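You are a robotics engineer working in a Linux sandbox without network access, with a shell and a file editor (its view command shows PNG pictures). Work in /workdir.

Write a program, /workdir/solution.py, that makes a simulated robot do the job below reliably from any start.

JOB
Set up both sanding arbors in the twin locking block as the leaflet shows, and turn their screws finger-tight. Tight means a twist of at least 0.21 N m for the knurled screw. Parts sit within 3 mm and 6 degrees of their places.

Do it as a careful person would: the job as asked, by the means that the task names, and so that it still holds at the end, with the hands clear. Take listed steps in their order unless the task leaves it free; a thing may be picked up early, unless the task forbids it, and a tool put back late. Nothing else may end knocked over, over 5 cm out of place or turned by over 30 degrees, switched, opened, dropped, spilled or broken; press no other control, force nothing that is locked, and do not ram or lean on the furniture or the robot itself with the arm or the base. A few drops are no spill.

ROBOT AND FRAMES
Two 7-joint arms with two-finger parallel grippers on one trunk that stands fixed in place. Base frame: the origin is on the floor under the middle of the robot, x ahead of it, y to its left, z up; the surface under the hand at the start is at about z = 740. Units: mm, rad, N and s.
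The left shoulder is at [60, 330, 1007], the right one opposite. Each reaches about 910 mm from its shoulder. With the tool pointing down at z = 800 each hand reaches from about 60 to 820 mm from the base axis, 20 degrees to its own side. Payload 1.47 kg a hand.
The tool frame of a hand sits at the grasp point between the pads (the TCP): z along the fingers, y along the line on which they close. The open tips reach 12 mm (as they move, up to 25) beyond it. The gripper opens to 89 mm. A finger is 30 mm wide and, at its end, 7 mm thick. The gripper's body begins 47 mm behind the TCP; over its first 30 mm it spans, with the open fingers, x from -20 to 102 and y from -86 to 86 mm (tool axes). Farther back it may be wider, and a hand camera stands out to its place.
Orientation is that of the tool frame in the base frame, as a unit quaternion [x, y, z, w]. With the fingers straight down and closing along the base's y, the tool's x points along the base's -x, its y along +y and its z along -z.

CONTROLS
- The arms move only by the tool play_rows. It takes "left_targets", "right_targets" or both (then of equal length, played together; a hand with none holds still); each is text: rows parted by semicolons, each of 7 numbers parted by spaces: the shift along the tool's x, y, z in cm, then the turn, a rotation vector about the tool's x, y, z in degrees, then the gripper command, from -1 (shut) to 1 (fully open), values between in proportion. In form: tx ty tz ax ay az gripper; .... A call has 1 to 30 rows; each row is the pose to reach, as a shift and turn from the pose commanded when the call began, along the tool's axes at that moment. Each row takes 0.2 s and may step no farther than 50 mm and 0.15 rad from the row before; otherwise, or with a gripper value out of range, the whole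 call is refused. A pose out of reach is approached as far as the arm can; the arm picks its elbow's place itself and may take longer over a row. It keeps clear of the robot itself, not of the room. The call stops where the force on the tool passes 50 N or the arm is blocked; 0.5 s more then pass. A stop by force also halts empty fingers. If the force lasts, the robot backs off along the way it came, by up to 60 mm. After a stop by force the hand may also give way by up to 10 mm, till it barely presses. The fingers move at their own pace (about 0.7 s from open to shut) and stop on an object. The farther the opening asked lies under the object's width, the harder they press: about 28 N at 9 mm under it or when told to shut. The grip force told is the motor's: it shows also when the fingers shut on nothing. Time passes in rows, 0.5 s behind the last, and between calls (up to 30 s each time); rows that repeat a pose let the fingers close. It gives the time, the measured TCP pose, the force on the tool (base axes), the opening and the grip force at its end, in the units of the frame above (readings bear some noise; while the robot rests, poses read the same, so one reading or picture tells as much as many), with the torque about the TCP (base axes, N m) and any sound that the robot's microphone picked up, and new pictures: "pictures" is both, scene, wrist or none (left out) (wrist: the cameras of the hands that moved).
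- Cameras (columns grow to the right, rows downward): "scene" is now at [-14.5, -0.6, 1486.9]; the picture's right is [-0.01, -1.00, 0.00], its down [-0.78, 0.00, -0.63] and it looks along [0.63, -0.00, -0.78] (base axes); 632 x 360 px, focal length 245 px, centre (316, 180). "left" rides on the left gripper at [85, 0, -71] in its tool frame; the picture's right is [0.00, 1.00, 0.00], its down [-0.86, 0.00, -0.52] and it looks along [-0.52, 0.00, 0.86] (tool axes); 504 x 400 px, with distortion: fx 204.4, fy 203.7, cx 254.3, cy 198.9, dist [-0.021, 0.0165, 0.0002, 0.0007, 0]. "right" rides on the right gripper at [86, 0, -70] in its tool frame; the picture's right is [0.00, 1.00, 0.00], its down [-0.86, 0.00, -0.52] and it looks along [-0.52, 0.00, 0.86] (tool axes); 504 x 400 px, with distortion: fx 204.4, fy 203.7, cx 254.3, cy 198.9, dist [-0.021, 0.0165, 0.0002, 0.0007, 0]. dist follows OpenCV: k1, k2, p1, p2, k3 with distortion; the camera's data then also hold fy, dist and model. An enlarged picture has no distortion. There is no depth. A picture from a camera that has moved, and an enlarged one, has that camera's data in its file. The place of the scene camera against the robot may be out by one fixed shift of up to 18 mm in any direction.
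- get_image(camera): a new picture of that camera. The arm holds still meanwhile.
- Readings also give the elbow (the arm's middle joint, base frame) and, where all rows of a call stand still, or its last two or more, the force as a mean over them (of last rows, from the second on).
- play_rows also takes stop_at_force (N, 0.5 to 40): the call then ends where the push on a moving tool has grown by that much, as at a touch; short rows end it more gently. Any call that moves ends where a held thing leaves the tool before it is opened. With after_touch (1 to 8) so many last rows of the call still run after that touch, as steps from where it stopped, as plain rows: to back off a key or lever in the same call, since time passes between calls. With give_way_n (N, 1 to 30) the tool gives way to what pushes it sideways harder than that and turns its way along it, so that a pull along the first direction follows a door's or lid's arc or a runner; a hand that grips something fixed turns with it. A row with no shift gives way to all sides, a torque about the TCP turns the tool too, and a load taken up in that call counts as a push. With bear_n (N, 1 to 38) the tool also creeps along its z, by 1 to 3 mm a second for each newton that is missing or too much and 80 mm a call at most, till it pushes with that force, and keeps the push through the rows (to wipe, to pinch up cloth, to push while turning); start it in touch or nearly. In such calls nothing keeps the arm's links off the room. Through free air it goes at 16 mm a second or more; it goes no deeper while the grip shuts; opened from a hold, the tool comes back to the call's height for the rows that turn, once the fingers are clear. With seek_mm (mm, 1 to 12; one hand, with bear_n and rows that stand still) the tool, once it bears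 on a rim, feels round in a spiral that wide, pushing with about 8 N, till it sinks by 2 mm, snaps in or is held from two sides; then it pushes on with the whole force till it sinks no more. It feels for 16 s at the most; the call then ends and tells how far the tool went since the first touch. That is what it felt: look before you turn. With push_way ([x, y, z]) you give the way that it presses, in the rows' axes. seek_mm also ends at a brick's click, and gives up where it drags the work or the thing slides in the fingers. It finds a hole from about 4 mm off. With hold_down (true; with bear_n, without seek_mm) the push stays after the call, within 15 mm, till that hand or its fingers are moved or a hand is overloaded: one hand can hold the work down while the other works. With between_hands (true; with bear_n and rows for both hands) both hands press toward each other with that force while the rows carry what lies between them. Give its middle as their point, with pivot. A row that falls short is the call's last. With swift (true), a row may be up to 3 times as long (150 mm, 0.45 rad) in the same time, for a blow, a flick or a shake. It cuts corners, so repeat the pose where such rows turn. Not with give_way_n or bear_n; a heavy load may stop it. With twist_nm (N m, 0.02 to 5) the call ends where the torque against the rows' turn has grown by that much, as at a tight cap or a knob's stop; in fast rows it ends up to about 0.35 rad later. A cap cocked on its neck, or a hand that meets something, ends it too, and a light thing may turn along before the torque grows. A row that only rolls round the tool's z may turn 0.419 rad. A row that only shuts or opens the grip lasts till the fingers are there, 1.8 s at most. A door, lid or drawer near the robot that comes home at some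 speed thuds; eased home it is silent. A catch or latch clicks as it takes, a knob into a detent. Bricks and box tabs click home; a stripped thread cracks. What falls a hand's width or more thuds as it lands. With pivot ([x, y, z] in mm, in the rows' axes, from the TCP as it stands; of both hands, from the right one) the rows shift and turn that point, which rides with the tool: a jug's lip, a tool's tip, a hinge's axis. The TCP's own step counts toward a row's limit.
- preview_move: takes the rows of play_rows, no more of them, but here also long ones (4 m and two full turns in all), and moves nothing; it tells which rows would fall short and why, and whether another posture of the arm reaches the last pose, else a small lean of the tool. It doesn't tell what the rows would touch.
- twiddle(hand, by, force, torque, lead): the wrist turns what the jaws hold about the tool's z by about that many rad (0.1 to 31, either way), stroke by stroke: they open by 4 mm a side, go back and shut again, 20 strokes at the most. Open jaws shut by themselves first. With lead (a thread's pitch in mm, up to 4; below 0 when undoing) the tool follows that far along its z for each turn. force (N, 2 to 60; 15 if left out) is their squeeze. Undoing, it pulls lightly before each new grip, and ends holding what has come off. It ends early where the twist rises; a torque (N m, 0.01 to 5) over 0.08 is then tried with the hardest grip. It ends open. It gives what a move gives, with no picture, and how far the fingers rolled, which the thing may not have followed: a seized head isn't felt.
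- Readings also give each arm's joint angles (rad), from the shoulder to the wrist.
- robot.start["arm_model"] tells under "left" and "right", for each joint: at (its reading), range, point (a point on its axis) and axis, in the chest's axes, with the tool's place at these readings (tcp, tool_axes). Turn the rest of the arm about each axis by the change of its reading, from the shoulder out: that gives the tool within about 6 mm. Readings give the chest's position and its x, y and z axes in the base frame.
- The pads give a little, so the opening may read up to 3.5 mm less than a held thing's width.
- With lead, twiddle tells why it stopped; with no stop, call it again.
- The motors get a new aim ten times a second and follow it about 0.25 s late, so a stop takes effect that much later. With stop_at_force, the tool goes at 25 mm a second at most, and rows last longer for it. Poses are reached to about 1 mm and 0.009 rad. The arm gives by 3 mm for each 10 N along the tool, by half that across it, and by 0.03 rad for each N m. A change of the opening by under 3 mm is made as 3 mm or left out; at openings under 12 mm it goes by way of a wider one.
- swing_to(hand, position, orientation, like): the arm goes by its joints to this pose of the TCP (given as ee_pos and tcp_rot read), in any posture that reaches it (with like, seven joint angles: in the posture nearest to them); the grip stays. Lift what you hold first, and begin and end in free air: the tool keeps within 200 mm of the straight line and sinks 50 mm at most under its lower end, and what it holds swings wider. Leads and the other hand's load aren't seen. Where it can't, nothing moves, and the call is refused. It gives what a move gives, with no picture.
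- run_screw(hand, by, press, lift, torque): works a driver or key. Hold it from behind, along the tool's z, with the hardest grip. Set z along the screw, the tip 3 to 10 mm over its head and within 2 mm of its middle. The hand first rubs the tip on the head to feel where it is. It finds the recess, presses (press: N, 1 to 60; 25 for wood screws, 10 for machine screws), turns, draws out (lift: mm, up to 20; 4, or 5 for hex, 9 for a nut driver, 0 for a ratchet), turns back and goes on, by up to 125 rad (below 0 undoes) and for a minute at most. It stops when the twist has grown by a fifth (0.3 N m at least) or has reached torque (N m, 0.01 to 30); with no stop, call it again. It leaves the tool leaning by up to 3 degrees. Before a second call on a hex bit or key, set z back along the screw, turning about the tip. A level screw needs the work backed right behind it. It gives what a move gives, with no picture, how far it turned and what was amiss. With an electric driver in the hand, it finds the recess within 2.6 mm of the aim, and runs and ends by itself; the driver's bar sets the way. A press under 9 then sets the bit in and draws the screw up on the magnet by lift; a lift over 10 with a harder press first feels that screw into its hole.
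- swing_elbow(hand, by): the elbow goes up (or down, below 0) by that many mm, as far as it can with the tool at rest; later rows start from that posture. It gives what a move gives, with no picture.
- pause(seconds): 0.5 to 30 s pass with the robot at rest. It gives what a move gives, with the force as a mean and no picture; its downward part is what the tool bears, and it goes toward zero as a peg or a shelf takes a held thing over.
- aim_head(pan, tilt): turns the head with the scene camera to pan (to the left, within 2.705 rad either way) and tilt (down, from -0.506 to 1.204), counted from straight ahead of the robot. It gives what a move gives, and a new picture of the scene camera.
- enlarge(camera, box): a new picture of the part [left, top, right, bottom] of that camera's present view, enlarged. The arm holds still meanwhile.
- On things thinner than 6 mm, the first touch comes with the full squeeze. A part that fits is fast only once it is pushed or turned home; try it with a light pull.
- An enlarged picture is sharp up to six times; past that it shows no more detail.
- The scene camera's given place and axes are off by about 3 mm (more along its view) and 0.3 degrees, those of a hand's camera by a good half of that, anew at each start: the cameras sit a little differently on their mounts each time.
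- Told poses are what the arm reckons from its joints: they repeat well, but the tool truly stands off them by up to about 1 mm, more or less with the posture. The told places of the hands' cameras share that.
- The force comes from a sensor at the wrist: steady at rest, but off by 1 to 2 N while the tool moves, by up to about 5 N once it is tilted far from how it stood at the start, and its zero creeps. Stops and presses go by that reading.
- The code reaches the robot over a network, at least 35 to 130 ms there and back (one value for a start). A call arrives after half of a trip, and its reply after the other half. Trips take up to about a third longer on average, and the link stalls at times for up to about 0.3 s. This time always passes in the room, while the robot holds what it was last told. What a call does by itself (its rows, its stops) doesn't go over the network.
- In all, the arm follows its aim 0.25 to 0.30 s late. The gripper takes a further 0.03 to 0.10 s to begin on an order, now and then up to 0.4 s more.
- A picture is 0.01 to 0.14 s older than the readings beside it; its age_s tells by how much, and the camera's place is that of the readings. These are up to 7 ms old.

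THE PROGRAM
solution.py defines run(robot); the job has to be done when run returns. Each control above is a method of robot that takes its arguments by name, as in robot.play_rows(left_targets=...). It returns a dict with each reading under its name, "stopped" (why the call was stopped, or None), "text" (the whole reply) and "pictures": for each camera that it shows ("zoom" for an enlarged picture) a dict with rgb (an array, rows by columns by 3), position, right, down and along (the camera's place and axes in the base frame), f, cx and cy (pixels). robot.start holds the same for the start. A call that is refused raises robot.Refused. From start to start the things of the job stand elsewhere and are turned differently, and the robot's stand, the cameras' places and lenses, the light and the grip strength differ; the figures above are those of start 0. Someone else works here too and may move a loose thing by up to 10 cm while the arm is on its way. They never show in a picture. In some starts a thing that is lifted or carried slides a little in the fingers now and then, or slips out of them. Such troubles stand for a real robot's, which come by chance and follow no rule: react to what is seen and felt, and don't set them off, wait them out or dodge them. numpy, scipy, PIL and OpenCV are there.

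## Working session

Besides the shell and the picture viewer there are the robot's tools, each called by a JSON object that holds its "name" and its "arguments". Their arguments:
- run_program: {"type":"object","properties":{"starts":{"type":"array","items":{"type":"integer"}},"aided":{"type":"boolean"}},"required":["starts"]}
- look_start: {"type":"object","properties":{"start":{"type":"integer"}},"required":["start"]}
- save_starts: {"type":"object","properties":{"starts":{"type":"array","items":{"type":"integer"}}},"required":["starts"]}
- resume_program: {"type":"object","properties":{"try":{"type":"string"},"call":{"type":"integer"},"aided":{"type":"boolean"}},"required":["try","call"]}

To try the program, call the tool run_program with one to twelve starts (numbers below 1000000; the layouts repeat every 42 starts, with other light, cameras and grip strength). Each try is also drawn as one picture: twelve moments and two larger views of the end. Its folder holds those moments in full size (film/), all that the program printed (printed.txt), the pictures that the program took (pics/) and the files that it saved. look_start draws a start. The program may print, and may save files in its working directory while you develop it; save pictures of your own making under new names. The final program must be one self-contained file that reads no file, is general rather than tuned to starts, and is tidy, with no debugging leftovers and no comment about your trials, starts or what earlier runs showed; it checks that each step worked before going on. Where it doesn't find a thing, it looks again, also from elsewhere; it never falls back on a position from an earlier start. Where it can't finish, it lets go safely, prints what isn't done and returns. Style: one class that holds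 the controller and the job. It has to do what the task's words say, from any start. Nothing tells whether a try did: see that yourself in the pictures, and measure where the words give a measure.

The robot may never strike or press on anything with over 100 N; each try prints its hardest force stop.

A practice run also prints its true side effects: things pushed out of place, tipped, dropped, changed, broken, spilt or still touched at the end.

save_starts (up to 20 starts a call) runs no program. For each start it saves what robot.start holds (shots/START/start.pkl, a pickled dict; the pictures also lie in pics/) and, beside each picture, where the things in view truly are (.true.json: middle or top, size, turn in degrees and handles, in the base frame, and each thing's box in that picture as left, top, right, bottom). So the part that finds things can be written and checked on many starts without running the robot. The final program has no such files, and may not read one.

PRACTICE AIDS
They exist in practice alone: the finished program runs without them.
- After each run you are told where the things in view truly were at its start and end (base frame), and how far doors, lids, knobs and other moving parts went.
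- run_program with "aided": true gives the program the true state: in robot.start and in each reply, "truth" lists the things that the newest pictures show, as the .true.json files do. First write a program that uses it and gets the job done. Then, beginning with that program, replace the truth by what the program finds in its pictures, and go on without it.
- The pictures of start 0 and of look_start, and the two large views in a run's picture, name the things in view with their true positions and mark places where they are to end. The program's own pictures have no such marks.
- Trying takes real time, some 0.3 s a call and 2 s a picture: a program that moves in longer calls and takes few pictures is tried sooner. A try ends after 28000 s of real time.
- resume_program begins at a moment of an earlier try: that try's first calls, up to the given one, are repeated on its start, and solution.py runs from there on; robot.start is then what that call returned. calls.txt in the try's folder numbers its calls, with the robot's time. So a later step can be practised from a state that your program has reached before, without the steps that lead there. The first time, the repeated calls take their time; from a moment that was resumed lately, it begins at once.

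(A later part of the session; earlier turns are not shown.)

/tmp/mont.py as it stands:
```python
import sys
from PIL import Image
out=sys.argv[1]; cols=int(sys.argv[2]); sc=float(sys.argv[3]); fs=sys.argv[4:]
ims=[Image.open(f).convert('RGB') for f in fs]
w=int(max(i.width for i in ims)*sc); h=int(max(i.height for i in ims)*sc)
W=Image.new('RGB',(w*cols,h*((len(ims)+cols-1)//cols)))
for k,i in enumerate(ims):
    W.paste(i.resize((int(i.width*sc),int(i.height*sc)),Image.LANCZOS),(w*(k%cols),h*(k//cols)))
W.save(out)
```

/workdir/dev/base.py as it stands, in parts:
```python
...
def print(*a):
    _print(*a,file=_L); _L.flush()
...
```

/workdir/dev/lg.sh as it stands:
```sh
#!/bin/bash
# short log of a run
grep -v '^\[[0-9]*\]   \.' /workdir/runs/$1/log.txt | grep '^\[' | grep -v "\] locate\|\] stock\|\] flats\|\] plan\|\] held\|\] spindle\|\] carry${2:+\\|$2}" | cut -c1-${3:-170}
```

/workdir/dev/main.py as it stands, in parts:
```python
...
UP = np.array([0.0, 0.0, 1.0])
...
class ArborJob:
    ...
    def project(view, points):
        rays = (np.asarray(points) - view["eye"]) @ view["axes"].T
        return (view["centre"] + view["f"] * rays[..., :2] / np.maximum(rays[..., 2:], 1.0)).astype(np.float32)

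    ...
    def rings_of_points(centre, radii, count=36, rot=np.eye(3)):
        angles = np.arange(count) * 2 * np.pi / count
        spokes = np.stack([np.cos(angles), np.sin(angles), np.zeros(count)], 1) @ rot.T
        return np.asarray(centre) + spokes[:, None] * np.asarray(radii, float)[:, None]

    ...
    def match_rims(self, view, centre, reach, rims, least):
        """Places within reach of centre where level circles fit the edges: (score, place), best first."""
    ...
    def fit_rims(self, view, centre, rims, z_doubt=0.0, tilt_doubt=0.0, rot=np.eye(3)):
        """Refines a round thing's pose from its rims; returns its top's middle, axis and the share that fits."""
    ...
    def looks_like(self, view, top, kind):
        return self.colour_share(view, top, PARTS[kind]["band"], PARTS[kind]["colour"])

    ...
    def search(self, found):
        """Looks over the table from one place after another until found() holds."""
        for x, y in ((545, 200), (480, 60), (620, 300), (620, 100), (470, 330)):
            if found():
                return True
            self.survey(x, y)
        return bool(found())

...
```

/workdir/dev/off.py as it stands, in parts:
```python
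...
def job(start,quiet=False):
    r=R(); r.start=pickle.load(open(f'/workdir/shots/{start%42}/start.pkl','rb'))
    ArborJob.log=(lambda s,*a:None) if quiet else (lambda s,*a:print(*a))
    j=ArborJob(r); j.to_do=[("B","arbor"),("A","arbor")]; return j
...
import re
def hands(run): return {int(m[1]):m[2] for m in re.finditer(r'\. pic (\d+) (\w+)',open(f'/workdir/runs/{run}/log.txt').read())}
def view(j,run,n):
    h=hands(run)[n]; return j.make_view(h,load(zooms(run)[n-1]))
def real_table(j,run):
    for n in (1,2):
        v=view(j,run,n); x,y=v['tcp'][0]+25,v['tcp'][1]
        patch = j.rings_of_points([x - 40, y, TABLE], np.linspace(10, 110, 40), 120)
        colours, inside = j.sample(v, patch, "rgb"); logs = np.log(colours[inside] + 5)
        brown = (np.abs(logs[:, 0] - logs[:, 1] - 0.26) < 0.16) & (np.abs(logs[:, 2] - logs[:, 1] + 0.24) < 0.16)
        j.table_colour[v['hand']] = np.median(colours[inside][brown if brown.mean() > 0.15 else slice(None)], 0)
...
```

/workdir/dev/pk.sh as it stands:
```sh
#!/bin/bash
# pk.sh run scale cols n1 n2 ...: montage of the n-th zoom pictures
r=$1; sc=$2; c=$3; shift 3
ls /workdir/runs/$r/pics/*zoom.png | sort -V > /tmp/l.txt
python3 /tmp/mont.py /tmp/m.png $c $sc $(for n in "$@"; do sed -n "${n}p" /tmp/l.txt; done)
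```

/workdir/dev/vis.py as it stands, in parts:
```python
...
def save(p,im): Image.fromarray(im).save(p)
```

```bash
cd /workdir; dev/lg.sh 022_start19 'XXX' 220 | grep -n "STEP A screw" | head -1; grep -n "STEP . screw" runs/022_start19/log.txt | head -3; awk '/STEP A screw/{f=1} f' runs/022_start19/log.txt | grep -v "\]   \. [lr]" | grep -v "stock\|screws" | cut -c1-220 | head -70
```

```text
66:[612] === STEP A screw
577:[612] === STEP A screw
685:[870] === STEP B screw
766:[1021] === STEP B screw
[612] === STEP A screw
[624]   . pic 71 right
[624] locate [598.78  48.96 935.5 ] -> (array([597.71,  49.53, 935.5 ]), array([-0., -0.,  1.]), 0.5) [0.83]
[624] spindle right A [597.71  49.53 935.5 ]
[629]   . pic 72 right
[629] plan screw right (11.964285714285714, -17.317588074078248, 0.0, 42)
[636]   . pic 73 right
[636] locate [ 688.2 -328.   783. ] -> (array([ 687.69, -328.62,  783.  ]), array([-0.,  0.,  1.]), 0.45545813699977267) [0.56, 0.15]
[641] grasp 28 27.3 27.8
[642]   . pic 74 right
[642] locate [ 687.36 -329.14  783.43] -> (array([ 687.43, -329.71,  783.16]), array([-0.02,  0.01,  1.  ]), 0.37960842810571194) [0.38, 0.34, 0.34]
[642] held screw expected [-0.16  0.   10.9 ] seen [-0.39 -0.52 11.17] tilt -1.06 0.38
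[650]   . pic 75 right
[650] locate [600.45  48.61 983.68] -> (array([600.59,  48.72, 983.55]), array([-0., -0.,  1.]), 0.5117166251358058) [0.35, 0.32, 0.31]
[650] held screw expected [-0.39 -0.52 11.17] seen [-0.56 -0.45 11.3 ] tilt -0.25 0.51
[650] moved in hand [-0.17  0.07  0.13] 0.81
[654]   . newkey stopped in row 11 (right hand) the force on the tool changed by as much as was asked; the commanded pose now li
[654] screw depth 12.1
[666]   . pic 76 left
[666] locate [598.78  48.96 960.5 ] -> (array([598.64,  48.88, 960.85]), array([ 0., -0.,  1.]), 0.5331558303700553) [0.55, 0.54, 0.52]
[666] screw top [-0.14 -0.07 25.35] 1.0
[733]   . newkey fingers rolled 17.977
[733]   . newkey strokes 7
[733] TWIDDLE 17.98 7 None
[740]   . pic 77 left
[740] locate [598.78  48.96 960.85] -> (array([598.28,  48.38, 957.25]), array([-0.,  0.,  1.]), 0.37028799768692505) [0.56, 0.56, 0.53]
[740] screw top [-0.5  -0.58 21.75] 1.0
[807] TWIDDLE 17.98 7 None
[814]   . pic 78 left
[814] locate [598.78  48.96 957.25] -> (array([598.16,  48.71, 953.62]), array([-0.,  0.,  1.]), 0.5043230095050402) [0.62, 0.61, 0.6]
[814] screw top [-0.63 -0.25 18.12] 1.0
[843] TWIDDLE 2.6 4 the twist at the wrist rose to the torque asked for
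[847]   . pic 79 left
[847] locate [598.78  48.96 953.62] -> (array([598.57,  47.92, 953.54]), array([-0.,  0.,  1.]), 0.38315157481055295) [0.6, 0.6, 0.57]
[847] screw top [-0.21 -1.03 18.04] 1.0
[852] grasp 28 27.3 27.6
[853]    firm 0.29 27.3
[855]    firm 0.33 27.3
[856]    firm 0.34 27.3
[858]    firm 0.38 27.5
[859]    firm 0.35 27.9
[860]    firm 0.23 27.5
[862]    firm 0.38 27.3
[863]    firm 0.26 27.9
[865]    firm 0.2 27.5
[866]    firm 0.37 27.5
[868] FIRM [0.29, 0.33, 0.34, 0.38, 0.35, 0.23, 0.38, 0.26, 0.2, 0.37]
[870] === STEP B screw
[880]   . pic 80 right
[880] locate [599.32 -83.35 935.5 ] -> (array([598.14, -82.99, 935.5 ]), array([-0., -0.,  1.]), 0.5) [0.86]
[880] spindle right B [598.14 -82.99 935.5 ]
[883]   . pic 81 right
[883] plan screw right (11.071428571428571, -79.59189029641259, 0.0, 42)
[892]   . pic 82 right
[892] locate [ 664.2 -272.8  783. ] -> (array([ 663.97, -273.72,  783.  ]), array([-0.,  0.,  1.]), 0.40896093224485713) [0.56, 0.13]
[898] grasp 28 27.3 27.4
[898]   . pic 83 right
[898] locate [ 664.08 -274.67  783.18] -> (array([ 663.53, -273.92,  782.76]), array([-0.  ,  0.01,  1.  ]), 0.43184777204361224) [0.38, 0.35, 0.34]
[898] held screw expected [-0.23 -0.   11.8 ] seen [ 0.62 -0.4  12.22] tilt -0.57 0.43
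[906]   . pic 84 right
[906] locate [599.91 -83.63 980.02] -> (array([599.92, -83.67, 980.11]), array([-0.01, -0.  ,  1.  ]), 0.46484810015600586) [0.38, 0.36, 0.34]
[906] held screw expected [ 0.62 -0.4  12.22] seen [ 0.61 -0.44 12.13] tilt -0.78 0.46
[906] moved in hand [-0.01 -0.04 -0.08] -0.21
[910] screw depth 12.3
[916]   . pic 85 right
[916] locate [599.32 -83.35 960.5 ] -> (array([597.02, -82.66, 960.38]), array([-0.,  0.,  1.]), 0.4703909951365656) [0.45, 0.44, 0.42]
[916] screw top [-2.29  0.69 24.88] 1.0
[983] TWIDDLE 20.77 7 None
[996]   . pic 86 right
[996] locate [599.32 -83.35 960.38] -> (array([594.96, -81.85, 971.88]), array([ 0., -0.,  1.]), 0.2037015898515367) [0.13]
```

```bash
cd /workdir; dev/pk.sh 022_start19 0.6 3 83 84 85 86 87 88
```

```text
(no output)
```

View /tmp/m.png

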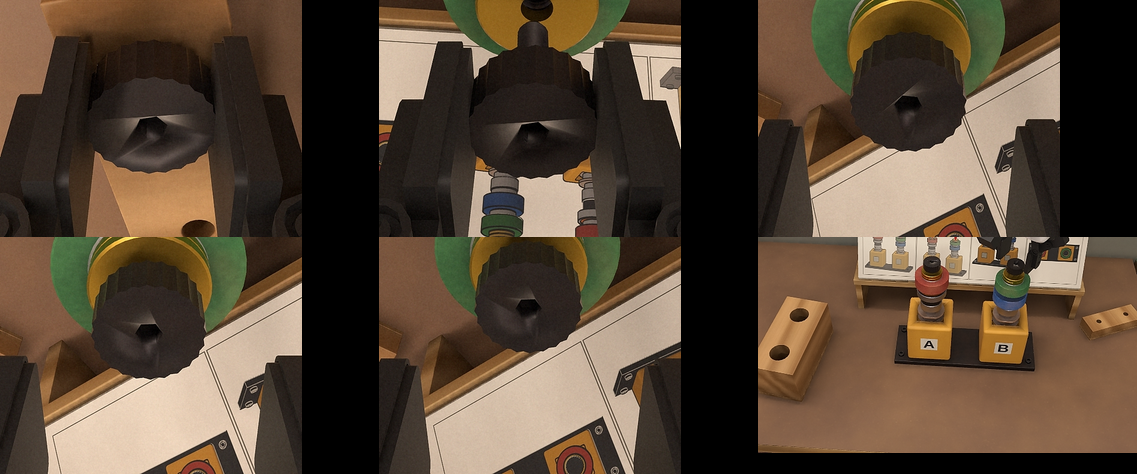

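```bash
cd /workdir; sed -n 735,775p runs/022_start19/log.txt | cut -c1-260; echo; grep -n "STEP . screw" runs/022_start13/log.txt | head -4;  awk '/STEP A screw/{f=1} f' runs/022_start13/log.txt | grep -v "\]   \. [lr]" | grep -v "stock\|screws\|  firm" | cut -c1-220 | head -60
```

```text
[995]   . r [598.9, -82.9, 1005.1] yaw -35 F [0.4, -0.1, 0.1] Tz 0.01 w 44.4 0.1 j [0.1, 0.4, 0.4, 1.4, -0.2, 1.4, -2.0]   
[996]   . r [599.0, -83.1, 1005.1] yaw -35 F [0.2, -0.1, 0.1] Tz 0.01 w 44.4 0.0 j [0.1, 0.4, 0.4, 1.4, -0.2, 1.4, -2.0]   
[996]   . pic 86 right
[996] locate [599.32 -83.35 960.38] -> (array([594.96, -81.85, 971.88]), array([ 0., -0.,  1.]), 0.2037015898515367) [0.13]
[996] screw top [-4.36  1.5  36.38] 0.46
[997]   . r [594.7, -82.2, 1006.7] yaw -35 F [0.3, -0.3, 0.0] Tz 0.02 w 44.4 0.0 j [0.1, 0.4, 0.4, 1.4, -0.2, 1.4, -2.0]   
[999]   . r [595.0, -82.0, 982.6] yaw -35 F [0.1, -0.1, 0.1] Tz 0.02 w 44.4 0.0 j [0.1, 0.4, 0.4, 1.5, -0.2, 1.3, -2.0] {'stop_at_force': 6}  
[1001]   . r [595.0, -81.8, 982.9] yaw -36 F [0.1, -0.1, 0.2] Tz 0.02 w 0.0 22.7 j [0.1, 0.4, 0.4, 1.5, -0.2, 1.3, -2.0]  the jaws are shut, and hold nothing 
[1001] TWIDDLE 0.0 0 the jaws are shut, and hold nothing
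[1003]   . r [594.8, -82.1, 1016.6] yaw -35 F [-0.1, 0.0, -0.1] Tz 0.02 w 0.0 22.4 j [0.1, 0.4, 0.4, 1.4, -0.2, 1.4, -2.0]   
[1004]   . r [599.1, -83.9, 1017.5] yaw -35 F [-0.1, 0.0, 0.2] Tz 0.02 w 44.0 0.1 j [0.1, 0.4, 0.4, 1.4, -0.2, 1.4, -2.0]   
[1005]   . r [599.4, -83.7, 1017.0] yaw -35 F [0.1, -0.1, -0.1] Tz 0.01 w 44.0 0.0 j [0.1, 0.4, 0.4, 1.4, -0.2, 1.4, -2.0]   
[1005]   . pic 87 right
[1005] locate [599.32 -83.35 971.88] -> (array([597.01, -83.16, 973.05]), array([-0.,  0.,  1.]), 0.34849903939498794) [0.2, 0.19, 0.18]
[1005] screw top [-2.3   0.19 37.55] 0.42
[1006]   . r [597.0, -83.2, 1009.1] yaw -35 F [0.2, -0.1, 0.0] Tz 0.02 w 44.0 0.0 j [0.1, 0.4, 0.4, 1.4, -0.2, 1.4, -2.0]   
[1008]   . r [596.6, -82.9, 983.5] yaw -35 F [0.0, 0.2, 0.1] Tz 0.02 w 44.0 0.0 j [0.1, 0.4, 0.4, 1.4, -0.2, 1.3, -2.0] {'stop_at_force': 6}  
[1010]   . r [596.7, -82.9, 983.6] yaw -35 F [0.4, 0.0, 0.1] Tz 0.02 w 0.0 22.3 j [0.1, 0.4, 0.4, 1.4, -0.2, 1.3, -2.0]   
[1010] grasp 28 0.0 22.3
[1011]   . r [596.7, -82.8, 983.6] yaw -35 F [0.2, 0.1, 0.1] Tz 0.02 w 43.6 0.0 j [0.1, 0.4, 0.4, 1.4, -0.2, 1.3, -2.0]   
[1011] SETBACK Missing('the fingers did not close on it')
[1012]   . r [597.2, -83.1, 1010.1] yaw -35 F [0.2, -0.2, 0.3] Tz 0.01 w 43.6 0.1 j [0.1, 0.4, 0.4, 1.4, -0.2, 1.4, -2.0]   
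[1016]   . r [358.7, -400.1, 1080.4] yaw -33 F [0.4, -0.2, 0.5] Tz 0.01 w 43.6 0.2 j [-0.2, -0.6, -0.0, 2.2, 0.0, 1.5, -2.8]   
[1019]   . l [519.8, 198.5, 1099.5] yaw 4 F [-0.1, 0.0, -0.5] Tz 0.0 w 88.9 0.1 j [-0.2, 0.0, 0.4, 1.6, -0.0, 1.5, -2.8]   
[1019]   . pic 89 left
[1021]   . r [519.6, -199.4, 1099.9] yaw -4 F [0.2, 0.0, -0.1] Tz 0.02 w 88.4 0.0 j [0.0, 0.0, 0.3, 1.7, -0.0, 1.5, -2.8]   
[1021]   . pic 90 right
[1021] screws [('lying screw', [576.0, 415.0, 758.0], -0.12)]
[1021] stock []
[1021] screws []
[1021] stock []
[1021] === STEP B screw
[1027]   . l [359.4, 400.0, 1079.4] yaw 33 F [-0.3, -0.8, -0.3] Tz 0.0 w 88.9 0.1 j [-0.4, -0.6, 0.1, 2.2, 0.1, 1.5, -2.9]   
[1029]   . r [599.2, -82.1, 1018.8] yaw -35 F [0.2, 0.0, 0.2] Tz 0.01 w 43.6 0.0 j [0.2, 0.4, 0.3, 1.3, -0.1, 1.4, -2.0]   
[1030]   . r [599.0, -82.6, 1018.6] yaw -35 F [0.3, -0.1, 0.1] Tz 0.01 w 43.6 0.0 j [0.2, 0.4, 0.3, 1.3, -0.1, 1.4, -2.0]   
[1030]   . pic 91 right
[1030] locate [599.32 -83.35 973.05] -> (array([596.85, -82.98, 973.19]), array([ 0., -0.,  1.]), 0.3812301880421324) [0.2, 0.2, 0.18]
[1030] screw top [-2.47  0.37 37.69] 0.46
[1031]   . r [600.2, -83.8, 1017.2] yaw -35 F [0.2, 0.0, 0.3] Tz 0.02 w 43.6 0.0 j [0.2, 0.4, 0.3, 1.3, -0.1, 1.4, -2.0]   
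[1032]   . r [600.1, -83.7, 1017.5] yaw -35 F [0.3, 0.1, 0.2] Tz 0.02 w 43.6 0.0 j [0.2, 0.4, 0.3, 1.3, -0.1, 1.4, -2.0]   
[1032]   . pic 92 right

641:[735] === STEP A screw
741:[976] === STEP A screw
793:[1033] === STEP A screw
830:[1072] === STEP A screw
[735] === STEP A screw
[749]   . pic 75 right
[749] locate [598.33  48.45 935.5 ] -> (array([599.  ,  47.92, 935.5 ]), array([-0., -0.,  1.]), 0.5104166666666666) [0.88]
[749] spindle right A [599.    47.92 935.5 ]
[755]   . pic 76 right
[755] plan screw right (11.714285714285714, -41.47305469336738, 0.0, 42)
[762]   . pic 77 right
[762] locate [ 612.2 -344.   783. ] -> (array([ 612.8 , -344.02,  783.  ]), array([ 0., -0.,  1.]), 0.43706316345681745) [0.64]
[769] grasp 28 27.2 28.2
[769]   . pic 78 right
[769] locate [ 613.24 -343.56  782.93] -> (array([ 611.95, -343.2 ,  784.44]), array([ 0.01, -0.01,  1.  ]), 0.4347891073880924) [0.45, 0.42, 0.41]
[769] held screw expected [ 0.25  0.   11.  ] seen [ 1.46 -0.58  9.5 ] tilt 0.53 0.43
[778]   . pic 79 right
[778] locate [594.39  46.8  983.11] -> (array([596.04,  47.29, 981.33]), array([0.01, 0.  , 1.  ]), 0.37719134525913334) [0.33, 0.31, 0.31]
[778] held screw expected [ 1.46 -0.58  9.5 ] seen [-0.26 -0.53 11.27] tilt 0.34 0.38
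[778] moved in hand [-1.72  0.06  1.77] -0.18
[782] screw depth 13.88
[797]   . pic 80 left
[797] locate [598.33  48.45 960.5 ] -> (array([598.62,  46.55, 962.78]), array([-0.,  0.,  1.]), 0.39461408560681677) [0.52, 0.52, 0.5]
[797] screw top [ 0.29 -1.9  27.28] 1.0
[863]   . newkey fingers rolled 18.151
[863]   . newkey strokes 7
[863] TWIDDLE 18.15 7 None
[871]   . pic 81 left
[871] locate [598.33  48.45 962.78] -> (array([599.82,  44.98, 968.53]), array([ 0., -0.,  1.]), 0.22923054049412409) [0.23, 0.22, 0.22]
[871] screw top [ 1.49 -3.47 33.03] 0.79
[937] TWIDDLE 18.15 7 None
[945]   . pic 82 left
[945] locate [598.33  48.45 968.53] -> (array([598.2 ,  48.44, 971.29]), array([ 0., -0.,  1.]), 0.36811897236232954) [0.17, 0.16]
[945] screw top [-0.13 -0.   35.79] 0.38
[948]   . pic 83 left
[948] locate [598.33  48.45 968.53] -> (array([597.87,  48.7 , 971.11]), array([0., 0., 1.]), 0.3817298775538802) [0.26, 0.24, 0.24]
[948] screw top [-0.45  0.25 35.61] 0.42
[956] TWIDDLE 0.0 0 the jaws are shut, and hold nothing
[960]   . pic 84 left
[960] locate [598.33  48.45 971.11] -> (array([598.16,  48.62, 971.2 ]), array([-0.,  0.,  1.]), 0.3589234966267314) [0.19, 0.17]
[960] screw top [-0.16  0.17 35.7 ] 0.42
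[966] grasp 28 0.0 20.7
[967] SETBACK Missing('the fingers did not close on it')
[973]   . pic 86 left
[976]   . pic 87 right
[976] === STEP A screw
[988]   . pic 88 left
[988] locate [598.33  48.45 971.2 ] -> (array([598.02,  48.54, 971.43]), array([ 0., -0.,  1.]), 0.3811449983622879) [0.19]
[988] screw top [-0.31  0.09 35.93] 0.38
[991]   . pic 89 left
[991] locate [598.33  48.45 971.2 ] -> (array([597.89,  48.53, 971.48]), array([-0., -0.,  1.]), 0.3556814077310264) [0.27, 0.25, 0.25]
[991] screw top [-0.44  0.08 35.98] 0.42
[995]   . pic 90 left
[995] locate [598.33  48.45 971.48] -> (array([598.13,  48.34, 971.6 ]), array([-0.,  0.,  1.]), 0.3671463955607679) [0.2, 0.2, 0.17]
[995] screw top [-0.2  -0.11 36.1 ] 0.38
[999]   . pic 91 left
[999] locate [598.33  48.45 971.48] -> (array([597.8 ,  48.69, 971.12]), array([-0., -0.,  1.]), 0.3611882698929144) [0.28, 0.27, 0.25]
[999] screw top [-0.53  0.24 35.62] 0.42
[1007] TWIDDLE 0.0 0 the jaws are shut, and hold nothing
[1012]   . pic 92 left
[1012] locate [598.33  48.45 971.12] -> (array([598.07,  48.57, 971.2 ]), array([ 0., -0.,  1.]), 0.36103371764895403) [0.19]
[1012] screw top [-0.25  0.13 35.7 ] 0.38
[1016]   . pic 93 left
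[1016] locate [598.33  48.45 971.12] -> (array([597.84,  48.75, 971.31]), array([-0., -0.,  1.]), 0.38776556868106127) [0.27, 0.26, 0.25]
```

```bash
cd /workdir; cat dev/vis.py | head -40; grep "calib hand\|calib" runs/022_start19/log.txt runs/022_start13/log.txt | cut -c1-150; sed -n 725,737p runs/022_start19/log.txt | cut -c1-230; ls shots
```

```text
import numpy as np, cv2, json
from PIL import Image
np.set_printoptions(precision=2,suppress=True,linewidth=200)
def load(path):
    c=json.load(open(path.replace('.png','.json')))
    c={k:(np.array(v,float) if isinstance(v,list) else v) for k,v in c.items()}
    c['rgb']=np.array(Image.open(path).convert('RGB'))
    return c
def project(c,P):
    v=np.asarray(P,float)-c['position']
    z=v@c['along']; x=v@c['right']/z; y=v@c['down']/z
    if 'dist' in c:
        k1,k2,p1,p2,k3=c['dist']; r2=x*x+y*y; k=1+r2*(k1+r2*(k2+r2*k3))
        x,y=x*k+2*p1*x*y+p2*(r2+2*x*x), y*k+p1*(r2+2*y*y)+2*p2*x*y
    return np.stack([c['cx']+c['f']*x,c['cy']+c.get('fy',c['f'])*y],-1)
def back(c,u,v,z):
    d=c['along']+c['right']*(u-c['cx'])/c['f']+c['down']*(v-c['cy'])/c.get('fy',c['f'])
    return c['position']+d*(z-c['position'][2])/d[2]
def plane(c,o,ex,ey,w,h,res):
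    """image with columns along ex, rows along ey, centred on o"""
    a=(np.arange(int(w/res))-w/res/2)*res; b=(np.arange(int(h/res))-h/res/2)*res
    P=np.array(o,float)+a[None,:,None]*np.array(ex,float)+b[:,None,None]*np.array(ey,float)
    uv=project(c,P).astype(np.float32)
    return cv2.remap(c['rgb'],uv[...,0],uv[...,1],cv2.INTER_CUBIC)
def circ(cen,r,n=100):
    t=np.linspace(0,2*np.pi,n); return np.array(cen,float)+np.stack([r*np.cos(t),r*np.sin(t),0*t],1)
def draw(c,curves,sc=2,col=(0,255,0),img=None):
    im=cv2.resize(c['rgb'],None,fx=sc,fy=sc,interpolation=cv2.INTER_CUBIC) if img is None else img
    for P in curves:
        for u,v in (project(c,P)+.5)*sc-.5: cv2.circle(im,(int(round(u)),int(round(v))),1,col,-1)
    return im
def save(p,im): Image.fromarray(im).save(p)
runs/022_start19/log.txt:[51] calib left [-0.41 -1.91  0.8 ] [-0.04 -0.07  0.03] [591.14 286.53 921.04] [-0.2 -0.3  0.7 -0.8  0.6  0.1  1.8 -0.5  0.2 
runs/022_start19/log.txt:[148] calib right [ 2.38 -0.48 -2.88] [ 0.06 -0.23  0.01] [597.74 -82.91 928.89] [ 0.5 -1.3  0.3 -0.9  1.4 -0.3  0.  -0.   0.
runs/022_start13/log.txt:[51] calib left [-0.07 -0.03  3.19] [-0.11 -0.25  0.  ] [513.71 279.79 921.11] [ 0.5 -0.   0.8 -0.8 -0.2 -0.3 -0.3  0.3  0.1 
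runs/022_start13/log.txt:[153] calib right [ 1.41  0.56 -5.48] [-0.11  0.03 -0.01] [599.18 -83.72 928.88] [-0.3  0.2  0.4 -0.3 -1.   0.2  0.7  0.9 -0.
[916]   . r [599.5, -83.3, 1005.3] yaw -35 F [0.1, 0.0, -0.3] Tz 0.02 w 42.5 0.1 j [0.4, 0.4, 0.1, 1.4, -0.0, 1.4, -2.1]   
[916]   . pic 85 right
[916] locate [599.32 -83.35 960.5 ] -> (array([597.02, -82.66, 960.38]), array([-0.,  0.,  1.]), 0.4703909951365656) [0.45, 0.44, 0.42]
[916] screw top [-2.29  0.69 24.88] 1.0
[917]   . r [597.1, -82.4, 996.7] yaw -35 F [0.1, -0.1, 0.0] Tz 0.02 w 42.5 0.0 j [0.4, 0.4, 0.1, 1.4, -0.0, 1.3, -2.1]   
[920]   . r [597.2, -82.4, 971.4] yaw -35 F [0.0, -0.2, -0.2] Tz 0.01 w 42.5 0.1 j [0.3, 0.4, 0.1, 1.5, -0.0, 1.3, -2.1] {'stop_at_force': 6}  
[983]   . r [597.7, -82.5, 967.7] yaw -326 F [0.2, -0.3, -0.3] Tz 0.02 w 41.6 0.0 j [0.7, 0.4, -0.3, 1.5, 0.1, 1.3, 2.9] 20.77  
[983] TWIDDLE 20.77 7 None
[985]   . r [597.1, -82.5, 1005.2] yaw -326 F [0.2, -0.2, -0.2] Tz 0.01 w 41.6 0.1 j [0.7, 0.4, -0.3, 1.4, 0.1, 1.4, 2.9]   
[990]   . r [598.6, -83.1, 1005.9] yaw -155 F [0.1, 0.0, 0.2] Tz 0.01 w 44.4 0.2 j [0.3, 0.4, 0.1, 1.4, -0.0, 1.3, 0.0]   
[995]   . r [598.9, -82.9, 1005.1] yaw -35 F [0.4, -0.1, 0.1] Tz 0.01 w 44.4 0.1 j [0.1, 0.4, 0.4, 1.4, -0.2, 1.4, -2.0]   
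[996]   . r [599.0, -83.1, 1005.1] yaw -35 F [0.2, -0.1, 0.1] Tz 0.01 w 44.4 0.0 j [0.1, 0.4, 0.4, 1.4, -0.2, 1.4, -2.0]   
[996]   . pic 86 right
0
1
10
11
12
13
14
15
16
17
18
19
2
3
4
5
6
7
8
9
```

```bash
cd /workdir; cat > /tmp/t1.py <<'E'
import sys; sys.path.insert(0,'/workdir/dev')
from off import *
def setup(start,run,quiet=True):
    j=job(start,quiet)
    log=open(f'/workdir/runs/{run}/log.txt').read()
    for m in re.finditer(r'calib (\w+) \[([^\]]*)\] \[([^\]]*)\]',log):
        j.camera_error[m[1]]=np.r_[[float(x) for x in m[2].split()],np.radians([float(x) for x in m[3].split()])]
    real_table(j,run)
    return j
def over(j,v,curves,sc=2):
    im=cv2.resize(np.clip(v['rgb']*1.6,0,255).astype(np.uint8),None,fx=sc,fy=sc,interpolation=cv2.INTER_CUBIC)
    for P,col in curves:
        for u,w in (j.project(v,P).reshape(-1,2)+.5)*sc-.5: cv2.circle(im,(int(u),int(w)),1,col,-1)
    return im
if __name__=='__main__':
    ims=[]
    for st,run,n,xy,h in ((19,'022_start19',85,(597.02,-82.66),24.9),(19,'022_start19',86,(598.14,-82.99),21),(13,'022_start13',80,(598.6,46.55),27.3),(13,'022_start13',81,(598.33,48.45),22)):
        j=setup(st,run); v=view(j,run,n)
        top=np.array([*xy,935.5+h])
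        ims.append(over(j,v,[(j.rings_of_points(top,[3.1,13.75],90),(0,255,0)),(j.rings_of_points(top-12*UP,[13.75],90),(0,255,255)),(j.rings_of_points([*xy,935.5],[16.2],90),(255,0,255))],1))
    save('/tmp/m.png',np.vstack([np.hstack(ims[:2]),np.hstack(ims[2:])]))
E
python3 /tmp/t1.py
```

```text
(no output)
```

View /tmp/m.png

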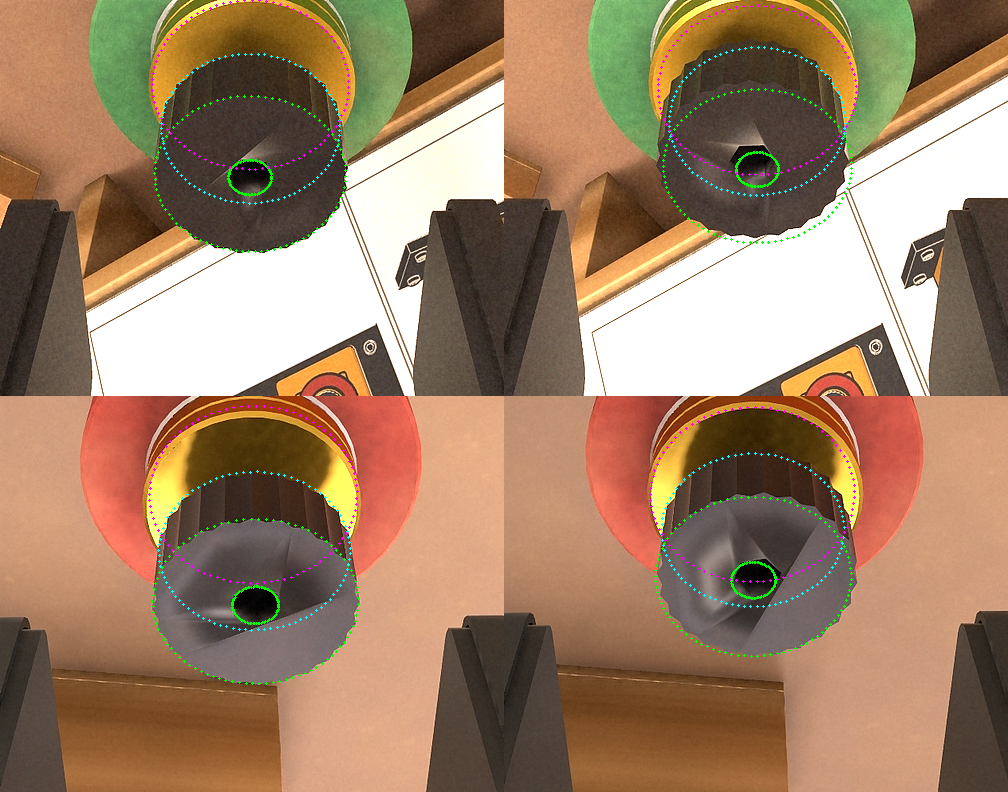

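```bash
cd /workdir; cat >> dev/off.py <<'E'
def setup(start,run,quiet=True):
    j=job(start,quiet)
    log=open(f'/workdir/runs/{run}/log.txt').read()
    for m in re.finditer(r'calib (\w+) \[([^\]]*)\] \[([^\]]*)\]',log):
        j.camera_error[m[1]]=np.r_[[float(x) for x in m[2].split()],np.radians([float(x) for x in m[3].split()])]
    real_table(j,run)
    return j
def over(j,v,curves,sc=2):
    im=cv2.resize(np.clip(v['rgb']*1.4,0,255).astype(np.uint8),None,fx=sc,fy=sc,interpolation=cv2.INTER_CUBIC)
    for P,col in curves:
        for u,w in (j.project(v,P).reshape(-1,2)+.5)*sc-.5: cv2.circle(im,(int(u),int(w)),1,col,-1)
    return im
def vec(s): return np.array([float(x) for x in s.replace(',',' ').split()])
E
cat > /tmp/t2.py <<'E'
import sys; sys.path.insert(0,'/workdir/dev')
from off import *
RIMS=((3.1,0),(13.75,0),(13.75,12))
for run in sorted(os.listdir('/workdir/runs')):
    if run[:3] not in('022','021','019'): continue
    st=int(run.split('start')[1]); j=setup(st,run)
    L=open(f'/workdir/runs/{run}/log.txt').read().split('\n'); cnt=0
    for i,l in enumerate(L):
        if 'TWIDDLE' in l: print('      ',l[:30])
        if '] screw top' in l:
            cnt+=1
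            if cnt>9: break
            n=int(re.search(r'pic (\d+)',L[i-2])[1]); c=vec(re.search(r'locate \[([^\]]*)\]',L[i-1])[1])
            v=view(j,run,n); base=np.array([c[0],c[1],935.5])
            ms=[m for h in np.arange(15,31,1.5) for m in j.match_rims(v,base+h*UP,3,RIMS,0.12)[:1]]
            ms.sort(key=lambda m:-m[0])
            fits=[j.fit_rims(v,p,RIMS,2.0) for _,p in ms[:3]]
            b=max(fits,key=lambda f:f[2])
            print(run,n,l[l.index('top'):],'|',[round(m[0],2) for m in ms[:3]],ms[0][1]-base,b[0]-base,round(b[2],2),j.looks_like(v,b[0],'screw'))
E
python3 /tmp/t2.py 2>&1 | cut -c1-200
```

```text
021_start12 53 top [ 0.54 -0.18 26.18] 1.0 | [0.58, 0.58, 0.56] [ 0.9 -0.9 25.5] [ 0.55 -0.19 24.69] 0.48 1.0
       [594] TWIDDLE 17.98 7 None
021_start12 54 top [ 0.67 -0.83 23.55] 1.0 | [0.6, 0.59, 0.58] [ 0.3 -0.3 21. ] [ 0.64 -0.78 21.97] 0.59 1.0
       [667] TWIDDLE 18.15 7 None
021_start12 55 top [ 1.07 -0.99 19.97] 1.0 | [0.59, 0.58, 0.56] [ 0.9 -0.9 18. ] [ 1.22 -1.25 18.85] 0.49 1.0
       [717] TWIDDLE 7.94 5 the twist
021_start12 56 top [ 1.01 -1.27 18.62] 1.0 | [0.56, 0.56, 0.52] [ 0.9 -0.9 16.5] [ 0.98 -1.21 17.02] 0.49 1.0
021_start12 64 top [ 0.55 -0.56 26.4 ] 1.0 | [0.64, 0.63, 0.62] [ 0.9 -0.9 24. ] [ 0.46 -0.52 25.01] 0.62 1.0
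       [940] TWIDDLE 21.12 7 None
021_start12 65 top [ 0.11 -0.18 21.8 ] 1.0 | [0.56, 0.55, 0.54] [ 0.6 -0.3 19.5] [-0.06 -0.11 20.55] 0.5 1.0
       [1021] TWIDDLE 20.77 7 None
021_start12 66 top [ 0.75 -0.57 16.89] 1.0 | [0.6, 0.58, 0.58] [ 0.   0.  16.5] [-0.49  0.32 17.53] 0.46 1.0
       [1054] TWIDDLE 2.97 3 the twis
021_start12 67 top [-0.6  -0.14 18.55] 1.0 | [0.58, 0.57, 0.56] [-0.3 -0.3 16.5] [-0.65 -0.11 17.12] 0.45 1.0
021_start15 51 top [ 0.57  0.15 26.79] 1.0 | [0.6, 0.6, 0.58] [ 0.6 -0.3 25.5] [ 0.69 -0.02 25.62] 0.46 1.0
       [545] TWIDDLE 17.98 7 None
021_start15 52 top [-0.01  0.38 23.45] 1.0 | [0.59, 0.57, 0.57] [-0.3  0.9 21. ] [-0.02  0.41 21.92] 0.6 1.0
       [619] TWIDDLE 18.15 7 None
021_start15 53 top [ 0.07  0.51 19.38] 1.0 | [0.62, 0.62, 0.59] [ 0.3  0.3 18. ] [ 0.06  0.52 17.84] 0.48 1.0
       [668] TWIDDLE 8.12 5 the twist
021_start15 54 top [ 0.5  -0.04 18.32] 1.0 | [0.66, 0.65, 0.63] [ 0.3  0.  16.5] [ 0.58 -0.19 17.03] 0.51 1.0
021_start15 62 top [-0.14 -0.7  26.13] 1.0 | [0.56, 0.56, 0.54] [-0.6 -0.3 25.5] [-0.71 -0.3  25.69] 0.55 1.0
       [877] TWIDDLE 21.12 7 None
021_start15 63 top [-0.56 -0.22 21.94] 1.0 | [0.56, 0.54, 0.54] [-0.9  0.  21. ] [-0.79 -0.06 20.81] 0.63 1.0
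       [956] TWIDDLE 20.77 7 None
021_start15 64 top [-0.78  0.17 17.94] 1.0 | [0.55, 0.53, 0.53] [-0.9  0.3 16.5] [-0.9   0.26 16.61] 0.61 1.0
       [988] TWIDDLE 3.02 3 the twist
021_start15 65 top [-0.95  0.09 17.75] 1.0 | [0.61, 0.61, 0.58] [-1.2  0.3 16.5] [-1.09  0.17 16.45] 0.57 1.0
021_start17 53 top [ 0.63 -0.68 27.79] 1.0 | [0.58, 0.58, 0.57] [ 0.   0.6 24. ] [ 0.58 -0.59 26.17] 0.58 1.0
       [579] TWIDDLE 17.98 7 None
021_start17 54 top [ 0.63 -1.07 23.49] 1.0 | [0.65, 0.65, 0.62] [ 0.6 -1.5 22.5] [ 0.62 -1.14 22.07] 0.53 1.0
       [651] TWIDDLE 17.98 7 None
021_start17 55 top [ 0.46 -0.53 19.96] 1.0 | [0.66, 0.65, 0.63] [ 0.3 -0.3 18. ] [ 0.48 -0.58 18.56] 0.63 1.0
       [700] TWIDDLE 7.84 5 the twist
021_start17 56 top [ 0.86 -0.46 18.97] 1.0 | [0.62, 0.6, 0.59] [ 0.6  0.  16.5] [ 0.88 -0.46 17.49] 0.51 1.0
021_start17 78 top [-0.52  0.09 27.85] 1.0 | [0.61, 0.6, 0.59] [ 0.  -0.3 25.5] [-0.52  0.05 26.33] 0.44 1.0
       [1015] TWIDDLE 20.94 7 None
021_start17 79 top [ 0.77 -1.61 21.59] 1.0 | [0.55, 0.55, 0.54] [ 0.3 -1.2 21. ] [-0.04 -1.12 21.25] 0.48 1.0
       [1096] TWIDDLE 20.59 7 None
021_start17 80 top [ 0.43 -1.13 18.23] 1.0 | [0.59, 0.58, 0.57] [ 0.6 -1.2 16.5] [ 0.33 -1.07 16.85] 0.65 1.0
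       [1128] TWIDDLE 2.86 3 the twis
021_start17 81 top [ 0.03 -1.12 17.08] 1.0 | [0.57, 0.56, 0.54] [-0.6 -0.6 16.5] [-0.93 -0.49 17.15] 0.48 1.0
022_start11 74 top [ 0.54 -1.52 25.57] 1.0 | [0.62, 0.61, 0.58] [ 0.6 -1.5 25.5] [ 0.83 -1.86 26.34] 0.42 1.0
       [718] TWIDDLE 18.15 7 None
022_start11 75 top [ 0.59 -1.3  21.87] 1.0 | [0.6, 0.59, 0.56] [ 0.3 -0.9 21. ] [ 0.62 -1.33 21.94] 0.63 1.0
       [791] TWIDDLE 18.15 7 None
022_start11 76 top [ 0.98 -1.46 18.75] 1.0 | [0.6, 0.6, 0.59] [ 0.9 -1.2 18. ] [ 1.18 -1.7  19.33] 0.46 1.0
       [827] TWIDDLE 2.6 4 the twist 
022_start11 77 top [ 0.38 -0.47 17.91] 1.0 | [0.62, 0.61, 0.61] [ 0.3 -0.6 18. ] [ 0.47 -0.63 18.13] 0.64 1.0
022_start11 83 top [-0.09  1.09 24.88] 1.0 | [0.55, 0.55, 0.53] [-0.3  1.5 25.5] [-0.03  1.09 24.83] 0.65 1.0
       [981] TWIDDLE 20.77 7 None
022_start11 84 top [ 0.37  1.29 20.54] 1.0 | [0.6, 0.6, 0.58] [ 0.   1.5 21. ] [ 0.31  1.34 20.65] 0.54 1.0
       [1059] TWIDDLE 16.75 7 it turn
022_start11 85 top [ 0.27  1.14 16.96] 1.0 | [0.55, 0.54, 0.53] [ 0.3  0.9 16.5] [ 0.17  1.28 17.21] 0.47 1.0
022_start13 80 top [ 0.29 -1.9  27.28] 1.0 | [0.66, 0.64, 0.63] [-0.3 -0.9 25.5] [ 0.29 -1.86 27.24] 0.47 1.0
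       [863] TWIDDLE 18.15 7 None
022_start13 81 top [ 1.49 -3.47 33.03] 0.79 | [0.6, 0.59, 0.57] [ 0.  -1.2 22.5] [ 0.24 -1.5  23.38] 0.42 1.0
       [937] TWIDDLE 18.15 7 None
022_start13 82 top [-0.13 -0.   35.79] 0.38 | [0.62, 0.61, 0.58] [-0.3  0.3 18. ] [-0.1  -0.09 18.91] 0.61 1.0
022_start13 83 top [-0.45  0.25 35.61] 0.42 | [0.59, 0.58, 0.57] [-0.6  0.6 18. ] [-0.53 -0.04 19.05] 0.59 1.0
       [956] TWIDDLE 0.0 0 the jaws a
022_start13 84 top [-0.16  0.17 35.7 ] 0.42 | [0.62, 0.62, 0.59] [-0.3  0.3 18. ] [-0.1  -0.01 18.97] 0.59 1.0
022_start13 88 top [-0.31  0.09 35.93] 0.38 | [0.62, 0.61, 0.6] [-0.6  0.3 18. ] [-0.34  0.11 18.8 ] 0.61 1.0
022_start13 89 top [-0.44  0.08 35.98] 0.42 | [0.6, 0.59, 0.58] [-0.3  0.6 18. ] [-0.43  0.01 19.04] 0.59 1.0
022_start13 90 top [-0.2  -0.11 36.1 ] 0.38 | [0.61, 0.61, 0.6] [-0.6  0.3 18. ] [-0.24 -0.07 18.94] 0.59 1.0
022_start13 91 top [-0.53  0.24 35.62] 0.42 | [0.59, 0.58, 0.58] [-0.6  0.3 18. ] [-0.6   0.16 18.68] 0.58 1.0
       [1007] TWIDDLE 0.0 0 the jaws 
022_start14 75 top [ 0.61 -1.38 26.05] 1.0 | [0.65, 0.64, 0.62] [ 0.3 -1.2 25.5] [ 0.59 -1.35 26.01] 0.52 1.0
       [826] TWIDDLE 18.15 7 None
022_start14 76 top [ 0.3  -0.23 22.27] 1.0 | [0.58, 0.58, 0.55] [ 0.   0.3 21. ] [ 0.29 -0.2  22.2 ] 0.6 1.0
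       [901] TWIDDLE 18.15 7 None
022_start14 77 top [ 0.22 -0.53 18.69] 1.0 | [0.57, 0.56, 0.56] [ 0.  -0.3 18. ] [ 0.3  -0.59 18.78] 0.44 1.0
       [928] TWIDDLE 1.75 3 the twist
022_start14 78 top [ 0.24 -0.81 18.64] 1.0 | [0.63, 0.61, 0.6] [ 0.  -0.6 18. ] [ 0.35 -1.09 18.97] 0.5 1.0
022_start14 84 top [-1.89 -0.31 26.32] 1.0 | [0.59, 0.59, 0.58] [-0.9 -1.2 24. ] [-1.91 -0.28 26.35] 0.48 1.0
       [1089] TWIDDLE 20.77 7 None
022_start14 85 top None None | [0.57, 0.57, 0.55] [-1.2 -0.3 21. ] [-1.   -0.48 20.93] 0.59 1.0
022_start14 86 top [-0.69 -0.24 21.32] 1.0 | [0.64, 0.63, 0.62] [-0.6 -0.3 21. ] [-0.69  0.09 21.72] 0.59 1.0
       [1173] TWIDDLE 16.75 7 it turn
022_start14 87 top [-0.67  0.18 17.43] 1.0 | [0.63, 0.62, 0.6] [-1.2  0.6 18. ] [-0.84  0.3  17.7 ] 0.55 1.0
022_start16 74 top [ 0.68  0.05 25.98] 1.0 | [0.63, 0.6, 0.6] [ 0.6  0.3 25.5] [ 0.8  -0.06 26.33] 0.54 1.0
       [759] TWIDDLE 17.98 7 None
022_start16 75 top [ 1.12 -1.   23.01] 1.0 | [0.59, 0.58, 0.55] [ 0.9 -0.9 22.5] [ 1.15 -1.09 23.11] 0.46 1.0
       [833] TWIDDLE 17.98 7 None
022_start16 76 top [ 1.23 -0.17 18.58] 1.0 | [0.61, 0.6, 0.6] [ 0.9  0.  18. ] [ 1.24 -0.2  18.61] 0.59 1.0
       [860] TWIDDLE 1.75 3 it turns 
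022_start16 77 top [ 1.12 -0.51 18.79] 1.0 | [0.65, 0.63, 0.62] [ 0.9  0.  18. ] [ 1.11 -0.47 18.73] 0.48 1.0
022_start16 83 top [-0.14  2.15 24.96] 1.0 | [0.53, 0.52, 0.52] [ 0.3  1.8 24. ] [-0.34  2.29 25.33] 0.59 1.0
       [1010] TWIDDLE 20.77 7 None
022_start16 84 top [-0.85  2.83 22.14] 1.0 | [0.57, 0.56, 0.56] [-0.3  2.4 21. ] [-0.79  2.81 22.05] 0.43 1.0
       [1090] TWIDDLE 16.75 7 it turn
022_start16 85 top [-0.37  2.15 17.69] 1.0 | [0.58, 0.58, 0.56] [-0.6  2.4 18. ] [-0.69  2.47 18.44] 0.49 1.0
022_start19 76 top [-0.14 -0.07 25.35] 1.0 | [0.67, 0.66, 0.63] [-0.6  0.6 24. ] [-0.13 -0.06 25.33] 0.65 1.0
       [733] TWIDDLE 17.98 7 None
022_start19 77 top [-0.5  -0.58 21.75] 1.0 | [0.62, 0.62, 0.6] [-0.6  0.  21. ] [-0.49 -0.44 21.84] 0.45 1.0
       [807] TWIDDLE 17.98 7 None
022_start19 78 top [-0.63 -0.25 18.12] 1.0 | [0.63, 0.61, 0.6] [-0.6 -0.3 18. ] [-0.58 -0.31 18.21] 0.56 1.0
       [843] TWIDDLE 2.6 4 the twist 
022_start19 79 top [-0.21 -1.03 18.04] 1.0 | [0.67, 0.66, 0.65] [-0.3 -1.2 18. ] [-0.01 -1.36 18.46] 0.49 1.0
022_start19 85 top [-2.29  0.69 24.88] 1.0 | [0.53, 0.52, 0.47] [-2.7  0.9 25.5] [-2.57  0.87 25.32] 0.65 1.0
       [983] TWIDDLE 20.77 7 None
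022_start19 86 top [-4.36  1.5  36.38] 0.46 | [0.56, 0.55, 0.52] [-2.7  0.6 21. ] [-2.77  0.46 21.07] 0.61 1.0
       [1001] TWIDDLE 0.0 0 the jaws 
022_start19 87 top [-2.3   0.19 37.55] 0.42 | [0.54, 0.54, 0.51] [-1.8  0.  19.5] [-2.52  0.37 20.91] 0.6 1.0
022_start19 91 top [-2.47  0.37 37.69] 0.46 | [0.54, 0.53, 0.5] [-2.7  0.6 21. ] [-2.53  0.44 20.8 ] 0.56 1.0
022_start19 92 top [-2.6   0.24 37.98] 0.42 | [0.53, 0.52, 0.5] [-2.7  0.3 21. ] [-2.56  0.31 20.99] 0.54 1.0
       [1038] TWIDDLE 0.0 0 the jaws 
022_start2 85 top [ 0.23 -0.07 24.99] 1.0 | [0.62, 0.62, 0.59] [ 0.   0.3 24. ] [ 0.24 -0.04 24.95] 0.64 1.0
       [823] TWIDDLE 17.8 7 None
022_start2 86 top [ 0.15 -0.18 21.81] 1.0 | [0.57, 0.57, 0.55] [ 0.   0.3 21. ] [ 0.18 -0.2  21.85] 0.66 1.0
       [895] TWIDDLE 17.98 7 None
022_start2 87 top [-0.21 -0.96 17.96] 1.0 | [0.59, 0.59, 0.57] [ 0.  -1.2 18. ] [-0.12 -1.04 18.13] 0.44 1.0
       [923] TWIDDLE 1.75 3 it turns 
022_start2 88 top [-0.1  -0.95 17.48] 1.0 | [0.62, 0.62, 0.59] [ 0.  -1.5 18. ] [-0.03 -1.01 17.61] 0.49 1.0
022_start2 94 top [-0.05 -0.4  25.16] 1.0 | [0.56, 0.56, 0.53] [-0.3 -0.3 25.5] [-0.1  -0.36 25.22] 0.65 1.0
       [1063] TWIDDLE 20.77 7 None
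022_start2 95 top [-0.29  0.56 21.1 ] 1.0 | [0.58, 0.57, 0.56] [-0.3  0.6 21. ] [-0.71  0.82 21.84] 0.45 1.0
       [1141] TWIDDLE 16.74 7 it turn
022_start2 96 top [-0.54  0.71 17.78] 1.0 | [0.56, 0.56, 0.54] [-0.6  0.9 18. ] [-0.98  0.95 18.61] 0.45 1.0
022_start7 75 top [ 0.53 -0.89 26.76] 1.0 | [0.66, 0.65, 0.64] [ 0.  -0.3 25.5] [ 0.53 -0.94 26.82] 0.5 1.0
       [758] TWIDDLE 17.98 7 None
022_start7 76 top [ 0.71 -0.92 22.66] 1.0 | [0.61, 0.6, 0.57] [ 0.6 -0.9 22.5] [ 0.67 -0.86 22.63] 0.55 1.0
       [831] TWIDDLE 17.98 7 None
022_start7 77 top [-0.03 -0.49 18.43] 1.0 | [0.59, 0.58, 0.58] [ 0.  -0.3 18. ] [-0.01 -0.52 18.48] 0.59 1.0
       [858] TWIDDLE 1.83 3 the twist
022_start7 78 top [ 0.21 -0.21 18.06] 1.0 | [0.65, 0.64, 0.63] [ 0.3 -0.3 18. ] [ 0.28 -0.31 18.23] 0.57 1.0
022_start7 84 top [-0.45 -0.63 24.28] 1.0 | [0.52, 0.51, 0.49] [-1.2 -0.3 25.5] [-1.32 -0.02 25.77] 0.49 1.0
       [1001] TWIDDLE 20.77 7 None
022_start7 85 top [-0.89  0.06 21.19] 1.0 | [0.56, 0.56, 0.54] [-0.9  0.  21. ] [-1.08  0.18 21.47] 0.51 1.0
       [1077] TWIDDLE 16.75 7 it turn
022_start7 86 top [-0.7  -0.11 17.2 ] 1.0 | [0.55, 0.54, 0.52] [-1.2  0.3 18. ] [-0.84 -0.04 17.41] 0.6 1.0
```

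```bash
cd /workdir; grep -n "SETBACK\|=== STEP" runs/022_start18/log.txt | head -30; grep -h TWIDDLE runs/022_start11/log.txt | cut -c1-250
```

```text
36:[14] === STEP B arbor
96:[79] === STEP A arbor
123:[115] === STEP A black ring
191:[186] === STEP A bearing
243:[241] === STEP B silver ring
289:[296] === STEP B blue drum
327:[336] === STEP A silver ring
367:[382] === STEP A red drum
427:[452] === STEP B silver ring
473:[507] SETBACK Setback('the left hand did not get where it was sent')
474:[507] === STEP B silver ring
[718] TWIDDLE 18.15 7 None
[791] TWIDDLE 18.15 7 None
[827] TWIDDLE 2.6 4 the twist at the wrist rose to the torque asked for
[981] TWIDDLE 20.77 7 None
[1059] TWIDDLE 16.75 7 it turns too hard, or the strokes slip, at about 0.29 N m
```

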